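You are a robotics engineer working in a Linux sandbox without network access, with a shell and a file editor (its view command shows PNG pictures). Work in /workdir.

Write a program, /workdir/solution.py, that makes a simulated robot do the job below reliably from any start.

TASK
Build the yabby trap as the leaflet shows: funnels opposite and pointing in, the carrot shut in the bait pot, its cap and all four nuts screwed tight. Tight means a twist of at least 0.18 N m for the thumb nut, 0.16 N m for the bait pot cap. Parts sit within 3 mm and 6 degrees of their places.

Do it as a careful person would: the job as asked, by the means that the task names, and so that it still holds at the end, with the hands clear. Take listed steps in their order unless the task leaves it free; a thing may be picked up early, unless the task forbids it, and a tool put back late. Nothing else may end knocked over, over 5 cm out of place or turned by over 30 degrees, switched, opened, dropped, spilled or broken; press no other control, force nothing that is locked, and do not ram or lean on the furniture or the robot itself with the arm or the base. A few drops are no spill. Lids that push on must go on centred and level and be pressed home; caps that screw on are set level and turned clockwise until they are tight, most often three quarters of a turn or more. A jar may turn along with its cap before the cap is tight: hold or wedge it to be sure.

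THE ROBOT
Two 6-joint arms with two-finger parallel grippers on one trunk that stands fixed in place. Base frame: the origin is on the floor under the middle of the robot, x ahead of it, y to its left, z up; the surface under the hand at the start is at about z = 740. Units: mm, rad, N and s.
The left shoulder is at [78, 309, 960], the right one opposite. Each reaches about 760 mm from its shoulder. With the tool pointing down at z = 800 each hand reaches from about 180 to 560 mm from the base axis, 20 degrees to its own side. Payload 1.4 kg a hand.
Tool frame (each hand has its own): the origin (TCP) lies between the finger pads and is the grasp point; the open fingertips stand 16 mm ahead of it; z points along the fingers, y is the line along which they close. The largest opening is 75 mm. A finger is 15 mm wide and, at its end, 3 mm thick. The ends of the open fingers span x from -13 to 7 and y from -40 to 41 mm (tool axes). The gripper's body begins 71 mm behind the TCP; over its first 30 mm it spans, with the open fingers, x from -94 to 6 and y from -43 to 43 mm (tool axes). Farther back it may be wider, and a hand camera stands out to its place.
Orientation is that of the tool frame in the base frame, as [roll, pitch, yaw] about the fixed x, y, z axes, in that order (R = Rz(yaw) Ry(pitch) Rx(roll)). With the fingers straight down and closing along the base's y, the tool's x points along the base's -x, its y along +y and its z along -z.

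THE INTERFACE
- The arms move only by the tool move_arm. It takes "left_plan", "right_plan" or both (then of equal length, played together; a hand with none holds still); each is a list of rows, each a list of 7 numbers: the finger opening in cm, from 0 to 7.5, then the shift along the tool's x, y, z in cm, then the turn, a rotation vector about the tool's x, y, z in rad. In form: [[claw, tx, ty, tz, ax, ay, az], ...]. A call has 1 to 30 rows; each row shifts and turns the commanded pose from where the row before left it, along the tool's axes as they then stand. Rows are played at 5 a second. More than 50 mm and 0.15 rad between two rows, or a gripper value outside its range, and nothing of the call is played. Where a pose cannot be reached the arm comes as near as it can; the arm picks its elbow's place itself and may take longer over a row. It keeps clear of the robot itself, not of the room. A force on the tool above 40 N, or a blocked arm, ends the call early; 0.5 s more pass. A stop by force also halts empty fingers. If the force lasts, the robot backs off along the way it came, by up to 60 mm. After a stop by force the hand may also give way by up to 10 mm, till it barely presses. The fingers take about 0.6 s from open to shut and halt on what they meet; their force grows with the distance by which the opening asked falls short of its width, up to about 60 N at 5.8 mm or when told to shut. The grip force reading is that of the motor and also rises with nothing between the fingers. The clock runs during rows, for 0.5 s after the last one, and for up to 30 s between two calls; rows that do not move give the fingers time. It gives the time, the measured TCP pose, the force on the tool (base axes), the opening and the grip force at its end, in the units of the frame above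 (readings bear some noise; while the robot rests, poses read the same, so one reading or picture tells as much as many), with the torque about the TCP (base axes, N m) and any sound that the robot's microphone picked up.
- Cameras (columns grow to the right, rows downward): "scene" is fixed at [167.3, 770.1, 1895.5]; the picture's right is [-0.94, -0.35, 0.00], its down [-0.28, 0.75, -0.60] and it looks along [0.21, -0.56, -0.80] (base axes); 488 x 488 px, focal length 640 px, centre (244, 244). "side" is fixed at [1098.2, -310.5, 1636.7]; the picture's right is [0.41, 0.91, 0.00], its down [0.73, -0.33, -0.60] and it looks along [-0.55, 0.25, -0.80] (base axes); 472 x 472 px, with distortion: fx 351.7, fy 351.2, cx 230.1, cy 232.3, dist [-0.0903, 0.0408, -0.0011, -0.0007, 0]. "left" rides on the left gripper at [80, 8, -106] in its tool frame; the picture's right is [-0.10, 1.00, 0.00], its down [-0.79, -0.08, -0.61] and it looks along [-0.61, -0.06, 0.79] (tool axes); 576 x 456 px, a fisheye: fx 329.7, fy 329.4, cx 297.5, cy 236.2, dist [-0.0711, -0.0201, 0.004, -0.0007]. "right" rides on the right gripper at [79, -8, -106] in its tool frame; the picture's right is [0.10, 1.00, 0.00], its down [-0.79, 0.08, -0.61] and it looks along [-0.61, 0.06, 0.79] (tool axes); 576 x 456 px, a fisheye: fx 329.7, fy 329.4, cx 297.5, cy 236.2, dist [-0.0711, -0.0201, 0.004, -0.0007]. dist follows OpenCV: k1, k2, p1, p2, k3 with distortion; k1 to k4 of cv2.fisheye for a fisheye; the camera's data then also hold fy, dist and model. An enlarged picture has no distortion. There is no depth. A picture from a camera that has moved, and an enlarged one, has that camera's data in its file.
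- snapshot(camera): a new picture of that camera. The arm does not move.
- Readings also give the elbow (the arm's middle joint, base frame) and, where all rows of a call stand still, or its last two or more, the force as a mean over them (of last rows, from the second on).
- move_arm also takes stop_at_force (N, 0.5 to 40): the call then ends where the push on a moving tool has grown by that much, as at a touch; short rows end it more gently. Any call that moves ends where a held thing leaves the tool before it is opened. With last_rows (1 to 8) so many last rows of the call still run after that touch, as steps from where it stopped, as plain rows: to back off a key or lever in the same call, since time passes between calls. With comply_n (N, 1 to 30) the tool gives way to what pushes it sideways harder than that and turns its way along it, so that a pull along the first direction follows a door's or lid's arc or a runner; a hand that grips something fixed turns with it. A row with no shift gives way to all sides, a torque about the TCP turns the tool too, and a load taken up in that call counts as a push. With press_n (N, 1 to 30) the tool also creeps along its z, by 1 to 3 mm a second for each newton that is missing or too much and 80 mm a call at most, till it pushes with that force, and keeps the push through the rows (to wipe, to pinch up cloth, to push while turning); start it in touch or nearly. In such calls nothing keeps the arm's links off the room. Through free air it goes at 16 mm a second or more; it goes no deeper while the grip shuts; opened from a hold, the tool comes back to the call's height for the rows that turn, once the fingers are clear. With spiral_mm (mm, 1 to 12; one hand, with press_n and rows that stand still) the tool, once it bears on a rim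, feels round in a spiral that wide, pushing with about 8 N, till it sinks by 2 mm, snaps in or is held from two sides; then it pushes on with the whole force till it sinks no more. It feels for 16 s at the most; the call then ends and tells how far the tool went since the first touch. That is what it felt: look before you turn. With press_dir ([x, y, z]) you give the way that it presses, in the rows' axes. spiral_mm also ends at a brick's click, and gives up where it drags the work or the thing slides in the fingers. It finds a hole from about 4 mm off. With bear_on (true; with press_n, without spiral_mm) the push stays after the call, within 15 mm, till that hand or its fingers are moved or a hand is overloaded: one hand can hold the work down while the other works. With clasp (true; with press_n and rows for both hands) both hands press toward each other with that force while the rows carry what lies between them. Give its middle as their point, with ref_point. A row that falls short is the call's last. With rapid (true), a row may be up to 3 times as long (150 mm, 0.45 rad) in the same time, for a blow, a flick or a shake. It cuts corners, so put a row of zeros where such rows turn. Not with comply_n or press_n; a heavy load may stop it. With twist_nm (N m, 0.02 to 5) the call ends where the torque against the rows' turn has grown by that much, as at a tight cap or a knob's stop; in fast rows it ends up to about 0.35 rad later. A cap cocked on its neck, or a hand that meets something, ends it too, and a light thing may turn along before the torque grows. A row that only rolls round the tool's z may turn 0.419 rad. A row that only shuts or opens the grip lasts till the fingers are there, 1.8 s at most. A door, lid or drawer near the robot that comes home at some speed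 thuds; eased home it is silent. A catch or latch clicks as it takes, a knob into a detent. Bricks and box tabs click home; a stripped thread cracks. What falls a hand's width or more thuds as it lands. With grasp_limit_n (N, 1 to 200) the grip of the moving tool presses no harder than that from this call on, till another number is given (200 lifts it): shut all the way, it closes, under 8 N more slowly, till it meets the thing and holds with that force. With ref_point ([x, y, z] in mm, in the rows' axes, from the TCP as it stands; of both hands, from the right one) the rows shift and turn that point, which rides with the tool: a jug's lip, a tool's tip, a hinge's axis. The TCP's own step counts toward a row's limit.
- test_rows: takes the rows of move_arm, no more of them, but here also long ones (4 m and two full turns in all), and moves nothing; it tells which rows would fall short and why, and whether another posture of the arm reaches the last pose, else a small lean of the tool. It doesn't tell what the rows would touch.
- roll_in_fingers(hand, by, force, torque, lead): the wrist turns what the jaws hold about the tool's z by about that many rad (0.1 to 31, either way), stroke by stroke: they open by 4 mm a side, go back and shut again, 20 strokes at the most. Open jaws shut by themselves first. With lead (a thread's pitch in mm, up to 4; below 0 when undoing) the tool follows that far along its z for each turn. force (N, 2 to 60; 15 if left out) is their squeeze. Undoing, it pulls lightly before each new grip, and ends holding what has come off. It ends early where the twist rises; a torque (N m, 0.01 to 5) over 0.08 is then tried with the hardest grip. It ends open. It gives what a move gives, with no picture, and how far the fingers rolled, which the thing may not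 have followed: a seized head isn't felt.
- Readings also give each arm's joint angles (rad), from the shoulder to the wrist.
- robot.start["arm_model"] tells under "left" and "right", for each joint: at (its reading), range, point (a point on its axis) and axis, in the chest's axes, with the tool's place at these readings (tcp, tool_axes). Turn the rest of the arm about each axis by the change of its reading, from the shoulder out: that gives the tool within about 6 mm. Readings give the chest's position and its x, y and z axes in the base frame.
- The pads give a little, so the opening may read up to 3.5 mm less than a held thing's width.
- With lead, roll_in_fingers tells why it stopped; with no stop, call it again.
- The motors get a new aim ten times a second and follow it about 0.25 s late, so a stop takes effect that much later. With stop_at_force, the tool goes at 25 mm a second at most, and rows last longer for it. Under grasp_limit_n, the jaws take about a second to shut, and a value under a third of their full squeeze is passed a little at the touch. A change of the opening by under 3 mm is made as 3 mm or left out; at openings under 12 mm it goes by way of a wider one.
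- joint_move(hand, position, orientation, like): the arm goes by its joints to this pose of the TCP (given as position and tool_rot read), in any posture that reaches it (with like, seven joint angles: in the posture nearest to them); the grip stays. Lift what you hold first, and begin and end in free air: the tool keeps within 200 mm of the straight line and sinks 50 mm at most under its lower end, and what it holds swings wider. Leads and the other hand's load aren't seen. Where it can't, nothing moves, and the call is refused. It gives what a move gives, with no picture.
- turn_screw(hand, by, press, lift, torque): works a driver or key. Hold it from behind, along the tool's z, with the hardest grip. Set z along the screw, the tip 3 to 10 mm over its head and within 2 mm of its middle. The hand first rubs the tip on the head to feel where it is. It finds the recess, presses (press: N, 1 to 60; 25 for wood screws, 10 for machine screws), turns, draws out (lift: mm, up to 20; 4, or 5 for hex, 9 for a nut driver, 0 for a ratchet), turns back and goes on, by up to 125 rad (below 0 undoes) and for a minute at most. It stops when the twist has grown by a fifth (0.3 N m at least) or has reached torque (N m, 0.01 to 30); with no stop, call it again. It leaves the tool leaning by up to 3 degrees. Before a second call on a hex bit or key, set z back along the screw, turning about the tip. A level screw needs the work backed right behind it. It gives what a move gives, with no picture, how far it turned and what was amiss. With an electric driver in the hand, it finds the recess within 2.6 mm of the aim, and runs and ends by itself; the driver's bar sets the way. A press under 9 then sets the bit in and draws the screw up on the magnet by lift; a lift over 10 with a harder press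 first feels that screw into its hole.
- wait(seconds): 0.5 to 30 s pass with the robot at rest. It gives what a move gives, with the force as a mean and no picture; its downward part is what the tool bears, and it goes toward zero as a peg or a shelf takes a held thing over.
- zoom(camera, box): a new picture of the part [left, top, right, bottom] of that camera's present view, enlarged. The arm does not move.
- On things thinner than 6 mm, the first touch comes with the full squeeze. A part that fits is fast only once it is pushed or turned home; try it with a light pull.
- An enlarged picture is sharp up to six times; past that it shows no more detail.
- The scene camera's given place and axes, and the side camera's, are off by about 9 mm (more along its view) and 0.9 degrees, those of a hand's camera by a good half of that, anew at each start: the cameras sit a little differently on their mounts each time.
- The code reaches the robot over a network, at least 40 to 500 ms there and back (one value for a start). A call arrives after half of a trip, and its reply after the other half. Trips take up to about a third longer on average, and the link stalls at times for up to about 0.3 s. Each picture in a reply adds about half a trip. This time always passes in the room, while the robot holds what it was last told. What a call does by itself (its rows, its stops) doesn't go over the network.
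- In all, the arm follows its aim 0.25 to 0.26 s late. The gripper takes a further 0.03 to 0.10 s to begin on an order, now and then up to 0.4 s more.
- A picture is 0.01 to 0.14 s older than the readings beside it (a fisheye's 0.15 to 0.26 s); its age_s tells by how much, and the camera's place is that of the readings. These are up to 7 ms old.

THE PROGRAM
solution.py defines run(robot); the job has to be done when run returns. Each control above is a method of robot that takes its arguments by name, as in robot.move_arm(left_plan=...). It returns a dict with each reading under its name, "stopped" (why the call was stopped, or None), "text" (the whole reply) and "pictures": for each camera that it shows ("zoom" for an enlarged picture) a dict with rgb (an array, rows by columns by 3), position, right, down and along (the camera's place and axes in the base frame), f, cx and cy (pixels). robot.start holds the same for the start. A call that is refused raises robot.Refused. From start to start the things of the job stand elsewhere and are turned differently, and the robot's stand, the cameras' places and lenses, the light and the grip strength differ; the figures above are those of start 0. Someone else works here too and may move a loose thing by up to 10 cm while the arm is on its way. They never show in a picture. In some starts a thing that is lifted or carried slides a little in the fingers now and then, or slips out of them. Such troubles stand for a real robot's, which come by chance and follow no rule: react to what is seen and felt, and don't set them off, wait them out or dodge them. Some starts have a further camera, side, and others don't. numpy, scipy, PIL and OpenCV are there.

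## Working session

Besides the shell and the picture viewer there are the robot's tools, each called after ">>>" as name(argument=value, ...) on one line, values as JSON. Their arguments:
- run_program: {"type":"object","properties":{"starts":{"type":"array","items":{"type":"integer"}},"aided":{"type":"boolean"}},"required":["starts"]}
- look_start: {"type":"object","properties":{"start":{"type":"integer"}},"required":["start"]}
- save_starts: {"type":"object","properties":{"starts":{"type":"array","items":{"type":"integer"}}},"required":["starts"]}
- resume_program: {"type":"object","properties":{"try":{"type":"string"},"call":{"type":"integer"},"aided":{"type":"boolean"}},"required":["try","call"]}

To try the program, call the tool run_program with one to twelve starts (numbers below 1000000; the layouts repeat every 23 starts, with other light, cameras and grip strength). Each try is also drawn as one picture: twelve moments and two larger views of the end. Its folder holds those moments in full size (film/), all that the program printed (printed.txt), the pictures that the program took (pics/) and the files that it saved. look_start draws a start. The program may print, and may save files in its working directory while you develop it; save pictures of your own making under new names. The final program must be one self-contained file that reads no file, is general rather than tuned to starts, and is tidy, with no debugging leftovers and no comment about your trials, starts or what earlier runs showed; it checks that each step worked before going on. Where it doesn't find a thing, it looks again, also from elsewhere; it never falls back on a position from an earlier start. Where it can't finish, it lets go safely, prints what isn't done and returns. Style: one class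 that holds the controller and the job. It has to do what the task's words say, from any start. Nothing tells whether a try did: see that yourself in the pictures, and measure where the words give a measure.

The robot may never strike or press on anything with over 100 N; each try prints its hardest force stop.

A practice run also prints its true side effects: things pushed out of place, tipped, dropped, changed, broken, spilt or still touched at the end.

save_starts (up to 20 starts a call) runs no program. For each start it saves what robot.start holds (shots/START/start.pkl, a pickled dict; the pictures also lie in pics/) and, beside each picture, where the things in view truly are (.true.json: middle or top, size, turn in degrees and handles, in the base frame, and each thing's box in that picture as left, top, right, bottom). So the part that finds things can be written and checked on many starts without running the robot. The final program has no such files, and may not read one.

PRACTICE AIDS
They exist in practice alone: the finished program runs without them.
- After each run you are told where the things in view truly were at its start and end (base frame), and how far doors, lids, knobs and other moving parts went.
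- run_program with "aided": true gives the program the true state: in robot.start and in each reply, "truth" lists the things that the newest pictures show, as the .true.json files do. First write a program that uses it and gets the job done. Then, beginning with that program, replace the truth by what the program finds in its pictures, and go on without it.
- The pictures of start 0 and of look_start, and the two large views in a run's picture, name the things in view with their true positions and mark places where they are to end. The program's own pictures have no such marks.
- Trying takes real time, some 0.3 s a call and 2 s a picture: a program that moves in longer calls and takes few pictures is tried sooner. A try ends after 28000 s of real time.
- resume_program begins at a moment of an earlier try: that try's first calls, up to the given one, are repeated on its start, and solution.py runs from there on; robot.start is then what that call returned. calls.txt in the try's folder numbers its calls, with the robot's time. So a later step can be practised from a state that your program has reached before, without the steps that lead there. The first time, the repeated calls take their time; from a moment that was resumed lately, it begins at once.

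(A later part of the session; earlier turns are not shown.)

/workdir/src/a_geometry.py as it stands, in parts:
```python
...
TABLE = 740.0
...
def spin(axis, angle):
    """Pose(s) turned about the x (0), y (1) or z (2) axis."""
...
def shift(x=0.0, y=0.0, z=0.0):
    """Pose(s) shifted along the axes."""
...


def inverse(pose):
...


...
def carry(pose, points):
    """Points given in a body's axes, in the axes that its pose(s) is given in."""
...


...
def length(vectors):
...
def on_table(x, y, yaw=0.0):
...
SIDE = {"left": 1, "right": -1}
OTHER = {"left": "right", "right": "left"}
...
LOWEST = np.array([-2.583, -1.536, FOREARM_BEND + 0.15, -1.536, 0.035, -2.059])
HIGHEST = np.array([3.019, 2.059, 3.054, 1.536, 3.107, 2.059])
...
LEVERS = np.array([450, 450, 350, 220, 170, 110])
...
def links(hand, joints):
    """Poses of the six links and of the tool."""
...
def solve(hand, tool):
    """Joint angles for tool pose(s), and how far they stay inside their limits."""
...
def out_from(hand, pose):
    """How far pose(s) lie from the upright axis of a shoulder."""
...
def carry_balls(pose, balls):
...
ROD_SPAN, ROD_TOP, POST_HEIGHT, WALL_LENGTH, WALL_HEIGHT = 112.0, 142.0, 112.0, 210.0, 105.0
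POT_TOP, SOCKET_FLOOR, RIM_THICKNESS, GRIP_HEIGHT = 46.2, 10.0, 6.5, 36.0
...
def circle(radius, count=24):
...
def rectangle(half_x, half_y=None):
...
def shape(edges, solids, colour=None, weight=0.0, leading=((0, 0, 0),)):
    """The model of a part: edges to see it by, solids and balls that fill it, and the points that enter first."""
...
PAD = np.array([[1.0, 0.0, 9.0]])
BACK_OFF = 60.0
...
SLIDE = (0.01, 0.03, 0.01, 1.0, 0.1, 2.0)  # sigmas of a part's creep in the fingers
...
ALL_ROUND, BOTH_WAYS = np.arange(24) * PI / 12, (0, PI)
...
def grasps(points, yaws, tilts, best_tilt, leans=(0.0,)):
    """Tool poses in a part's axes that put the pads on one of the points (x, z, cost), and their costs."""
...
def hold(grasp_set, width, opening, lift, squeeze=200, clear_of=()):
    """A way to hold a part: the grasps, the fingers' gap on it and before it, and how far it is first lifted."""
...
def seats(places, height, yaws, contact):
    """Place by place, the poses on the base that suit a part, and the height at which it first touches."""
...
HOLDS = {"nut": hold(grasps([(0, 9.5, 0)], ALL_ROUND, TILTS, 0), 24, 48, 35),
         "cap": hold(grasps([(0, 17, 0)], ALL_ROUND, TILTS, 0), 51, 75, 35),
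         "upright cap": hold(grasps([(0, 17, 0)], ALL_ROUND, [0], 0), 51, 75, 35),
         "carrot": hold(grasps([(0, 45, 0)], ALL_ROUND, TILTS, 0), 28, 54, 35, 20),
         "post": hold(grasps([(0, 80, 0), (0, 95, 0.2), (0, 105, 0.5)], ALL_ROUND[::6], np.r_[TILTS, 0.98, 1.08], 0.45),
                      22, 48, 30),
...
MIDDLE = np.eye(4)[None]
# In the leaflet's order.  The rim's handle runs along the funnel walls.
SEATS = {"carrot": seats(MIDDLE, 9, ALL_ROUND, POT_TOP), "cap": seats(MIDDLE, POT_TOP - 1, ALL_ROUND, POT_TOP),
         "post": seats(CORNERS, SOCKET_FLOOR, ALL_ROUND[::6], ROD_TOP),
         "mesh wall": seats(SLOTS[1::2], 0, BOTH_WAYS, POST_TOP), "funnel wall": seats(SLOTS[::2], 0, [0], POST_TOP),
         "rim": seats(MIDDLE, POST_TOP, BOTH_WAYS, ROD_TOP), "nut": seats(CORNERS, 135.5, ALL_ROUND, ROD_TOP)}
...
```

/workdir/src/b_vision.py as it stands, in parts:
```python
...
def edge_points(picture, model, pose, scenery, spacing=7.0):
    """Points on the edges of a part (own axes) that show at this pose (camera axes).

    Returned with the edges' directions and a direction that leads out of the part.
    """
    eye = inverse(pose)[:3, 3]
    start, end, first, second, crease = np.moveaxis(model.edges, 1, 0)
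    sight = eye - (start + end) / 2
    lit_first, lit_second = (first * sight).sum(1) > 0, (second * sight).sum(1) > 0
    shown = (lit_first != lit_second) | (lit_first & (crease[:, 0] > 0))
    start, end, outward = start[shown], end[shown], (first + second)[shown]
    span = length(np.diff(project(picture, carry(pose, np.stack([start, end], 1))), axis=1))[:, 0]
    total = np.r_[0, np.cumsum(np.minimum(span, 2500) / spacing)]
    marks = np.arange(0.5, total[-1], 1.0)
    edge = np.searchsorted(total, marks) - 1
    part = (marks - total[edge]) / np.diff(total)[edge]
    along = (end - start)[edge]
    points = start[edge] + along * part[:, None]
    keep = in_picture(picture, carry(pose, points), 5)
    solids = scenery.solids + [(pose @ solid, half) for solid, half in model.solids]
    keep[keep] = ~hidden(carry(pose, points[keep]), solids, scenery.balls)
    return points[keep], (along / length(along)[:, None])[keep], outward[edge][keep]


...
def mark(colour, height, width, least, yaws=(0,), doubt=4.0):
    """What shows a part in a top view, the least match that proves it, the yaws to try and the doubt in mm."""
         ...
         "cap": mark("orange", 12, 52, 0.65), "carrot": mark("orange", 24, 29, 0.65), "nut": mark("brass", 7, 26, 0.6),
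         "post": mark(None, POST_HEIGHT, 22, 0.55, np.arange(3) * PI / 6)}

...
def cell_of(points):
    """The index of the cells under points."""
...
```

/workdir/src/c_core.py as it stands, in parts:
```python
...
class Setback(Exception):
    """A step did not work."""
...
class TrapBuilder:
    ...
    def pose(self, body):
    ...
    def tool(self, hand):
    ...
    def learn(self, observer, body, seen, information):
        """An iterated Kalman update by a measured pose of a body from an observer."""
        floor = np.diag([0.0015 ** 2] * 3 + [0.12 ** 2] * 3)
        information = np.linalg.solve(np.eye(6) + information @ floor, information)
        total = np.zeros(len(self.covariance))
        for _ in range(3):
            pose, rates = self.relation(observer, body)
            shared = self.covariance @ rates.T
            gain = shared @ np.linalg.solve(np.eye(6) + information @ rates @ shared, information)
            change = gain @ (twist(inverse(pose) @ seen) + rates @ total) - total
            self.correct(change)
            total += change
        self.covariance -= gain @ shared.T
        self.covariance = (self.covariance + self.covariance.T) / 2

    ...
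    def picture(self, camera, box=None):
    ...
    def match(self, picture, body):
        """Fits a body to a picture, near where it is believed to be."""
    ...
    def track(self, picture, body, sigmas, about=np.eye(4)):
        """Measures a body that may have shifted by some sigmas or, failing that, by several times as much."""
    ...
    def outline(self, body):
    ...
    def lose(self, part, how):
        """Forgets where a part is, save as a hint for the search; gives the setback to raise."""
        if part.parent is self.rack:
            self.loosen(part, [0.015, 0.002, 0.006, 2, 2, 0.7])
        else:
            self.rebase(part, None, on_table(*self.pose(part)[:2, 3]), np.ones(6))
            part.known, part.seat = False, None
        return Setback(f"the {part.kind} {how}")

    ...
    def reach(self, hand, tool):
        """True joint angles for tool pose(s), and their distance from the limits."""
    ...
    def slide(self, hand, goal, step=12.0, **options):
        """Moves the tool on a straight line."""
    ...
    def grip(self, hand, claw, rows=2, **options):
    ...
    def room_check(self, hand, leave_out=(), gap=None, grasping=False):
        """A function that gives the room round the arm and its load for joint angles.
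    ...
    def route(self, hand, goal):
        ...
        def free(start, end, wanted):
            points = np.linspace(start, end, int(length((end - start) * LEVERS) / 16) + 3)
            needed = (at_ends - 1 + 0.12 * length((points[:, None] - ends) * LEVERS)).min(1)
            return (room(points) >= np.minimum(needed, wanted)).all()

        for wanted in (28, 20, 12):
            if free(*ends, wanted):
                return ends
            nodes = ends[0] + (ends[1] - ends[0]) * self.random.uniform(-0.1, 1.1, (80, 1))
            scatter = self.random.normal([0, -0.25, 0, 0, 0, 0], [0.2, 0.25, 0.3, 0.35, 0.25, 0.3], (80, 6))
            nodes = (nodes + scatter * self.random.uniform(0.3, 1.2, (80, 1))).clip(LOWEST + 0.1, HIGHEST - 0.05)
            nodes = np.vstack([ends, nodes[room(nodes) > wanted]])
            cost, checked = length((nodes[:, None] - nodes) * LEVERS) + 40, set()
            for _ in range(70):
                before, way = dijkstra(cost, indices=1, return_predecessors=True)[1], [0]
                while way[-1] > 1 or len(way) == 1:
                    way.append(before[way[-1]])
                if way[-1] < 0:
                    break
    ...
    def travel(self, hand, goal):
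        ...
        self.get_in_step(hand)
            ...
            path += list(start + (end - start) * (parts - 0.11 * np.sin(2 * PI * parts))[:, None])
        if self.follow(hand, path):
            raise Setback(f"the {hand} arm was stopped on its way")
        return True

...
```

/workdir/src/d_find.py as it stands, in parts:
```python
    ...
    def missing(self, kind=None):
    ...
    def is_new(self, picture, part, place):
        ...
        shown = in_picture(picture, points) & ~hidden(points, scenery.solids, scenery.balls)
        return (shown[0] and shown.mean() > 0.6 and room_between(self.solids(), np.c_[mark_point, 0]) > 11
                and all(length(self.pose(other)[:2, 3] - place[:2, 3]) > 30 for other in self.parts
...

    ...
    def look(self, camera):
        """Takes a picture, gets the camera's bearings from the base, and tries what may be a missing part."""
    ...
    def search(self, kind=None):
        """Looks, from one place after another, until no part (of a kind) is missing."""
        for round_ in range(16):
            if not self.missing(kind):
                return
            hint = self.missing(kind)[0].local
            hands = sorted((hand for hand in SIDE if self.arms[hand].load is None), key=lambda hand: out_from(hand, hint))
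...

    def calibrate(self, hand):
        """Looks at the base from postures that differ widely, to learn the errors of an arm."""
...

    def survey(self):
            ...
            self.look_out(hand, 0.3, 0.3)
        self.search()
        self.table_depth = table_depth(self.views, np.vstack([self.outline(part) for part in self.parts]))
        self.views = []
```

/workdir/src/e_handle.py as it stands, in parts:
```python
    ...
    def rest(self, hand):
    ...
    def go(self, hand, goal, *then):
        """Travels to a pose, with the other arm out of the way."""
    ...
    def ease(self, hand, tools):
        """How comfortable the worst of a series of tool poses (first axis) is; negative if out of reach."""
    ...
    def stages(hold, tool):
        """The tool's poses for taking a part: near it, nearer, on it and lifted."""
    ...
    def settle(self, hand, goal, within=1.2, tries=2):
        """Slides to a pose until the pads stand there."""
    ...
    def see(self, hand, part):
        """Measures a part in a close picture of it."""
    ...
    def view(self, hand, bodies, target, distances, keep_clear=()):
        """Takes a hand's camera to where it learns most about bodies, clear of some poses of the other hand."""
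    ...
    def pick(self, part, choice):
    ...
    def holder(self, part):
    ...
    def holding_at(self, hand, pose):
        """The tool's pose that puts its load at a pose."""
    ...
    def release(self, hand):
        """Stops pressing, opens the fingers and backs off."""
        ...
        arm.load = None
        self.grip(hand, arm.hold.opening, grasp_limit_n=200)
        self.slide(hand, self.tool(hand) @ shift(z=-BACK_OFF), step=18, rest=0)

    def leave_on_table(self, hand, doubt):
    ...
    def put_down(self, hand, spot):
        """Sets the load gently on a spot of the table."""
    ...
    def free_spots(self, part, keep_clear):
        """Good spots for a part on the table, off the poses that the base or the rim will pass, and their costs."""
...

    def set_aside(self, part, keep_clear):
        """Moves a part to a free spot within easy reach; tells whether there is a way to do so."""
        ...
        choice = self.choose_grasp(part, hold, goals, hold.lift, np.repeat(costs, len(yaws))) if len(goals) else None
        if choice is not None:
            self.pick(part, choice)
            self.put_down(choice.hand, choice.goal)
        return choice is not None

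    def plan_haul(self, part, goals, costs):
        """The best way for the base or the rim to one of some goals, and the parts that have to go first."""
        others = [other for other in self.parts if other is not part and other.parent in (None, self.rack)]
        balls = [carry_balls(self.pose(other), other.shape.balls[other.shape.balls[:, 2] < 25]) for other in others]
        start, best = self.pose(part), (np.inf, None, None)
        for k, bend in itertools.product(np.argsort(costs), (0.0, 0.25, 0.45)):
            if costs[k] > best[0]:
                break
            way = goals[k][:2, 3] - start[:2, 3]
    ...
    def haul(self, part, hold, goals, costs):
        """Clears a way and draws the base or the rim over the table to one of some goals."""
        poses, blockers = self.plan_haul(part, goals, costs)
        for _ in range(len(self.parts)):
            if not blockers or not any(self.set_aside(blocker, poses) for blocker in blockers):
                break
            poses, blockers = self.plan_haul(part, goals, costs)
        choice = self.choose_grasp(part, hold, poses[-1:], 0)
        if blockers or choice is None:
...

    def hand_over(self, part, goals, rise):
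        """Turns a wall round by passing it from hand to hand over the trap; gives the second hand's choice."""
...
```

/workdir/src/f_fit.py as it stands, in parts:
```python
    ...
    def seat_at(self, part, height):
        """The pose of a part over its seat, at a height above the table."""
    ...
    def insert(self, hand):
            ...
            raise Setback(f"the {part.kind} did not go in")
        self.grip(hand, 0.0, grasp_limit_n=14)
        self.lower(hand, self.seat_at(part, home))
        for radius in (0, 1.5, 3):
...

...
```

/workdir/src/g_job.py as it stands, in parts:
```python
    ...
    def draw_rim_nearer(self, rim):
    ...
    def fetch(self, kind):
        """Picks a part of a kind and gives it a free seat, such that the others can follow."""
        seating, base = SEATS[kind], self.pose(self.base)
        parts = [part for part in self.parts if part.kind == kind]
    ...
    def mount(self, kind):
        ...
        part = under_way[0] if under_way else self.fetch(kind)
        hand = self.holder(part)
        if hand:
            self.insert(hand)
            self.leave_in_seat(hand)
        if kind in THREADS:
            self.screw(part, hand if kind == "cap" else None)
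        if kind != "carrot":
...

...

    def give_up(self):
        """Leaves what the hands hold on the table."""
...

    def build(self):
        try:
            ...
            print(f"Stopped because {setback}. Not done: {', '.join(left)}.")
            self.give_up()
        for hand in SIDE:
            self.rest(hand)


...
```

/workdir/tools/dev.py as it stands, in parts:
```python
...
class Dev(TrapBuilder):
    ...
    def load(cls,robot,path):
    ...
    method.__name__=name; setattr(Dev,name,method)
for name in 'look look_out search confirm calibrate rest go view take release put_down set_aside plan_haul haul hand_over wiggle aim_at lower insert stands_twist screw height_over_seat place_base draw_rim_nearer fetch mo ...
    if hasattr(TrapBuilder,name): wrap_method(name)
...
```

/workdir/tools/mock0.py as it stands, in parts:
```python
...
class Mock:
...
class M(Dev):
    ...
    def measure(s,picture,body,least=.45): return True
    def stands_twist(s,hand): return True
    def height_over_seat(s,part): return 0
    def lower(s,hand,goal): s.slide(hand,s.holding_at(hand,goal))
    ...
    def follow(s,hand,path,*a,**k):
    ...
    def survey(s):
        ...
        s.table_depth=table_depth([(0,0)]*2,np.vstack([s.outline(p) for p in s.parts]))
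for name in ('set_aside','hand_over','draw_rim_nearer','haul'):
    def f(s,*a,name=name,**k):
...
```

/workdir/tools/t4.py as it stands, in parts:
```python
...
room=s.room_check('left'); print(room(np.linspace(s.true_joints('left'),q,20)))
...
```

```bash
cd /workdir; python3 - <<'EOF'
def sub(p,a,b,n=1):
    s=open(p).read(); assert s.count(a)>=1,(p,a); open(p,'w').write(s.replace(a,b) if n==0 else s.replace(a,b,n))
A,B,C,D,E,F,G=['/workdir/src/'+f for f in 'a_geometry.py b_vision.py c_core.py d_find.py e_handle.py f_fit.py g_job.py'.split()]
# carrot is let go with the fingertips over the pot
sub(A,'seats(MIDDLE, 9, ALL_ROUND, POT_TOP)','seats(MIDDLE, 20, ALL_ROUND, POT_TOP)')
sub(F,'''        self.grip(hand, 0.0, grasp_limit_n=14)
        self.lower(''','''        if part.kind == "carrot":
            self.settle(hand, self.holding_at(hand, self.seat_at(part, home)), 3)
            return
        self.grip(hand, 0.0, grasp_limit_n=14)
        self.lower(''')
sub(E,'''        self.grip(hand, arm.hold.opening, grasp_limit_n=200)
        self.slide(hand, self.tool(hand) @ shift(z=-BACK_OFF), step=18, rest=0)''','''        self.grip(hand, arm.hold.opening, grasp_limit_n=200)
        arm.claw = min(arm.claw, arm.gap + 1)
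        self.slide(hand, self.tool(hand) @ shift(z=-BACK_OFF), step=18, rest=0)''')
# routes
sub(C,'''            nodes = ends[0] + (ends[1] - ends[0]) * self.random.uniform(-0.1, 1.1, (80, 1))
            scatter = self.random.normal([0, -0.25, 0, 0, 0, 0], [0.2, 0.25, 0.3, 0.35, 0.25, 0.3], (80, 6))
            nodes = (nodes + scatter * self.random.uniform(0.3, 1.2, (80, 1))).clip(LOWEST + 0.1, HIGHEST - 0.05)
            nodes = np.vstack([ends, nodes[room(nodes) > wanted]])
            cost, checked = length((nodes[:, None] - nodes) * LEVERS) + 40, set()
            for _ in range(70):''','''            nodes = ends[0] + (ends[1] - ends[0]) * self.random.uniform(-0.2, 1.2, (90, 1)).clip(0, 1)
            lifted = shift(z=self.random.uniform(30, 190, 60)) @ links(hand, nodes[:60])[6]
            nodes[:60] = solve(hand, lifted)[0]
            scatter = self.random.normal([0, -0.2, 0, 0, 0, 0], [0.2, 0.25, 0.3, 0.35, 0.25, 0.3], (90, 6))
            nodes = (nodes + scatter * np.linspace(0, 1.1, 90)[:, None] ** 2).clip(LOWEST + 0.1, HIGHEST - 0.05)
            nodes = np.vstack([ends, nodes[room(nodes) > wanted]])
            cost, checked = length((nodes[:, None] - nodes) * LEVERS) ** 1.2 + 100, set()
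            for _ in range(200):''')
sub(C,'''        if self.follow(hand, path):
            raise''','''        if self.follow(hand, path) or length((self.tool(hand) - goal)[:3, 3]) > 35:
            raise''')
# finding
sub(B,'"post": mark(None, POST_HEIGHT, 22, 0.55,','"post": mark(None, POST_HEIGHT, 22, 0.68,')
sub(B,'''    total = np.r_[0, np.cumsum(np.minimum(span, 2500) / spacing)]
''','''    total = np.r_[0, np.cumsum(np.minimum(span, 2500) / min(spacing, span.sum() / 14 + 0.1))]
''')
sub(D,'''        return (shown[0] and shown.mean() > 0.6 and room_between''','''        return (shown[0] and shown.mean() > 0.6 and min(out_from(hand, place) for hand in SIDE) < 830 - 80 * (part.kind != "rim")
                and room_between''')
sub(D,'''        for round_ in range(16):
            if not self.missing(kind):
                return
''','''        for camera in sorted(self.cameras, key=lambda camera: camera in SIDE):
            if self.missing(kind):
                self.look(camera)
        for round_ in range(16):
            if not self.missing(kind):
                return
''')
sub(D,'''    def calibrate(self, hand):''','''    def recheck(self):
        """Looks again for the loose parts that the fixed cameras show to have gone from their places."""
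        pictures = [self.picture(camera) for camera in sorted(set(self.cameras) - set(SIDE))]
        for part in self.parts:
            if part.known and part.parent is None and part is not self.rack:
                fits = [(self.match(picture, part), picture["camera"]) for picture in pictures]
                fits = [(fit.match, camera) for fit, camera in fits if fit is not None]
                if fits and max(fits)[0] < 0.5 and not any(self.see(camera, part) for _, camera in fits):
                    print(f"Setback: {self.lose(part, 'has been moved')}.")
        self.search()

    def calibrate(self, hand):''')
# hand-over
s=open(E).read(); a=s.index('    def hand_over')
s=s[:a]+'''    def choose_hand_over(self, part, goals, rise):
        """How to pick a wall so that the other hand, which gets it turned round, can take it to one of some goals."""
        give, take, choices = HOLDS["give wall"], HOLDS["take wall"], []
        for giver, way in itertools.product(SIDE, (0, 1)):
            at_part = self.ease(giver, self.stages(give, self.pose(part) @ give.grasps[way]))
            at_goal = self.ease(OTHER[giver], np.array([goals, shift(z=rise) @ goals]) @ take.grasps[1 - way])
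            choices.append(SimpleNamespace(hand=giver, hold=give, grasp=give.grasps[way], goal=goals[at_goal.argmax()],
                                           cost=-min(at_part, at_goal.max())))
        return min((choice for choice in choices if choice.cost < -0.03), default=None, key=lambda choice: choice.cost)

    def hand_over(self, giver):
        """Passes a wall from hand to hand over the trap."""
        part, take, taker = self.arms[giver].load, HOLDS["take wall"], OTHER[giver]
        station = shift(200, 30 * SIDE[giver], TABLE + ROD_TOP + 25) @ spin(2, -1.31 * SIDE[giver])
        self.go(giver, station @ HOLDS["give wall"].grasps[0])
        if self.view(taker, [part], self.outline(part).mean(0), (200, 300)):
            self.track(self.picture(taker), part, SLIDE, inverse(part.local) @ shift(*PAD[0]))
        far_end = int(inverse(part.local)[0, 3] < 0)
        self.take(part, SimpleNamespace(hand=taker, hold=take, grasp=take.grasps[far_end]))
        self.release(giver)
'''
s=s.replace('''    def set_aside(self, part, keep_clear):''','''    def put_away(self, hand):
        """Sets the load down on a free spot that suits the way it is held."""
        spots, costs = self.free_spots(self.arms[hand].load, self.pose(self.base)[None])
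        spots = spots[:, None] @ spin(2, ALL_ROUND)
        joints, margin = self.reach(hand, self.holding_at(hand, spots))
        costs = costs[:, None] - 5 * margin.clip(None, 0.45) + 99 * (self.room_check(hand, grasping=True)(joints) < -20)
        self.put_down(hand, spots[np.unravel_index(costs.argmin(), costs.shape)])

    def set_aside(self, part, keep_clear):''')
open(E,'w').write(s)
sub(C,'''        if part.parent is self.rack:
            self.loosen''','''        if part.parent is self.rack or self.holder(part):
            self.loosen''')
sub(G,'''            if choice is not None:
                self.pick(part, choice)
                break
            if "wall" in kind:
                choice = self.hand_over(part, base @ places[column], seating.rise)
                break
            if kind == "rim":
                self.draw_rim_nearer(part)
            elif not self.set_aside(part, base[None]):
                raise Setback(f"the {kind} is out of reach")
        else:
            raise Setback(f"the {kind} cannot be brought to its seat")
''','''            if choice is None and "wall" in kind:
                choice = self.choose_hand_over(part, base @ places[column], seating.rise)
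            if choice is not None:
                break
            if kind == "rim":
                self.draw_rim_nearer(part)
            elif "wall" in kind or not self.set_aside(part, base[None]):
                raise Setback(f"the {kind} is out of reach")
        else:
            raise Setback(f"the {kind} cannot be brought to its seat")
        self.pick(part, choice)
''')
sub(G,'''        for _ in range(3):
            choices =''','''        for _ in range(3):
            self.recheck()
            base = self.pose(self.base)
            choices =''')
sub(G,"seating, base = SEATS[kind], self.pose(self.base)","seating = SEATS[kind]")
sub(G,'''        hand = self.holder(part)
        if hand:
''','''        hand = self.holder(part)
        if hand and self.arms[hand].hold is HOLDS["give wall"]:
            self.hand_over(hand)
            hand = OTHER[hand]
        if hand:
''')
sub(G,'''        self.search()

    def persist''','''        self.search()
        for hand, arm in self.arms.items():
            if arm.load is not None and arm.load.seat is None:
                self.put_away(hand)

    def persist''')
s=open(G).read(); a=s.index('    def give_up'); b=s.index('    def build')
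s=s[:a]+'''    def withdraw(self):
        """Leaves what the hands hold on the table and takes them out of the way."""
        for hand, arm in self.arms.items():
            try:
                if arm.load is not None:
                    self.put_away(hand)
                self.rest(hand)
            except Setback as setback:
                print(f"The {hand} hand is not clear: {setback}.")

'''+s[b:]
s=s.replace('''            self.give_up()
        for hand in SIDE:
            self.rest(hand)
''','''        self.withdraw()
''')
open(G,'w').write(s)
sub(E,'''        poses, blockers = self.plan_haul(part, goals, costs)
        for _ in range(len(self.parts)):
            if not blockers or not any(self.set_aside(blocker, poses) for blocker in blockers):
                break
            poses, blockers = self.plan_haul(part, goals, costs)
''','''        for _ in self.parts:
            self.recheck()
            poses, blockers = self.plan_haul(part, goals, costs)
            if not any(self.set_aside(blocker, poses) for blocker in blockers):
                break
''')
sub('/workdir/tools/dev.py',"recover give_up lose","recover put_away recheck lose")
sub('/workdir/tools/mock0.py',"    def stands_twist","    def recheck(s): pass\n    def stands_twist")
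sub('/workdir/tools/mock0.py',"('set_aside','hand_over',","('set_aside',")
EOF
tools/build.sh; cd tools; sed -i 's/for i in range(5): print(s.route(.left.,q) is not None)/t=time.time(); print([None if c is None else (len(c),int(length(np.diff(c,axis=0)*LEVERS).sum())) for c in (s.route("left",q) for i in range(10))],time.time()-t)/' t4.py; python3 t4.py | tail -2 | head -1
cat > t5.py <<'EOF'
from mock0 import *
os.chdir('/tmp')
s=M(Mock(int(sys.argv[1]))); s.survey()
im=np.dstack([np.clip(128+s.table_depth*2,60,220).astype(np.uint8)]*3)
for p in s.parts:
    for x,y,z,r in carry_balls(s.pose(p),p.shape.balls):
        i,j=cell_of(np.array([x,y])); cv2.circle(im,(int(j),int(i)),int(r/3),(0,0,255),-1)
for y in (300,-300):
    i,j=cell_of(np.array([60,y])); cv2.circle(im,(int(j),int(i)),380//3,(255,0,0),1)
c=cell_of(carry(on_table(312,24),np.c_[rectangle(127),np.zeros(4)])); cv2.polylines(im,[np.c_[c[1],c[0]].astype(np.int32)],True,(0,255,0))
cv2.imwrite('/workdir/v/z.png',cv2.resize(im[::-1,::-1],None,fx=1.5,fy=1.5))
EOF
python3 t5.py 22
```

```text
[(5, 725), (6, 716), (6, 745), (5, 754), (5, 698), (5, 706), (5, 741), (6, 704), (5, 750), (5, 755)] 1.6465880870819092
```

View /workdir/v/z.png

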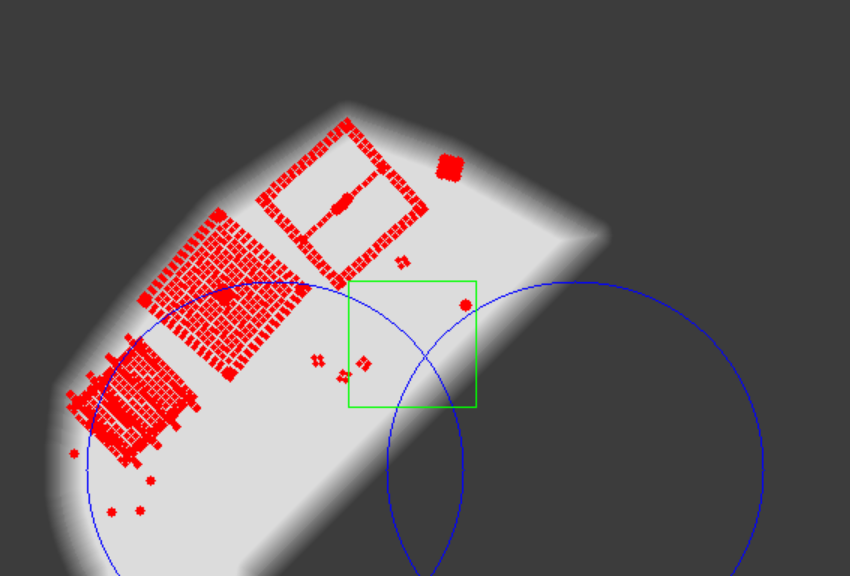

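View /workdir/shots/22/pics/000_scene.png

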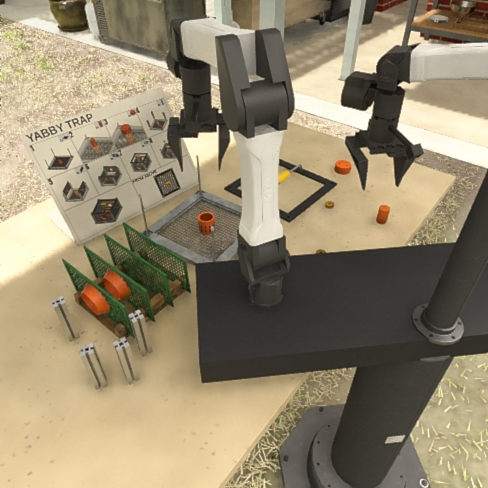

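```bash
cd /workdir; ls; wc -l src/*; cat solution.py; cat tools/build.sh
```

```text
pics
runs
shots
solution.py
src
start0
tools
v
   484 src/a_geometry.py
   336 src/b_vision.py
   434 src/c_core.py
   143 src/d_find.py
   240 src/e_handle.py
   192 src/f_fit.py
   143 src/g_job.py
  1972 total
import sys; sys.path.insert(0,'/workdir/tools')
from dev import *
def run(robot):
    s=Dev(robot)
    s.persist(s.survey)
    s.persist(s.place_base)
    for k in ('carrot','cap'): s.persist(s.mount,k)
    for h in SIDE: s.rest(h)
    print(s.ncall, s.reply['time'])
#!/bin/bash
cd /workdir/src; cat [a-z]_*.py > /workdir/tools/trap.tmp && mv /workdir/tools/trap.tmp /workdir/tools/trap.py
```

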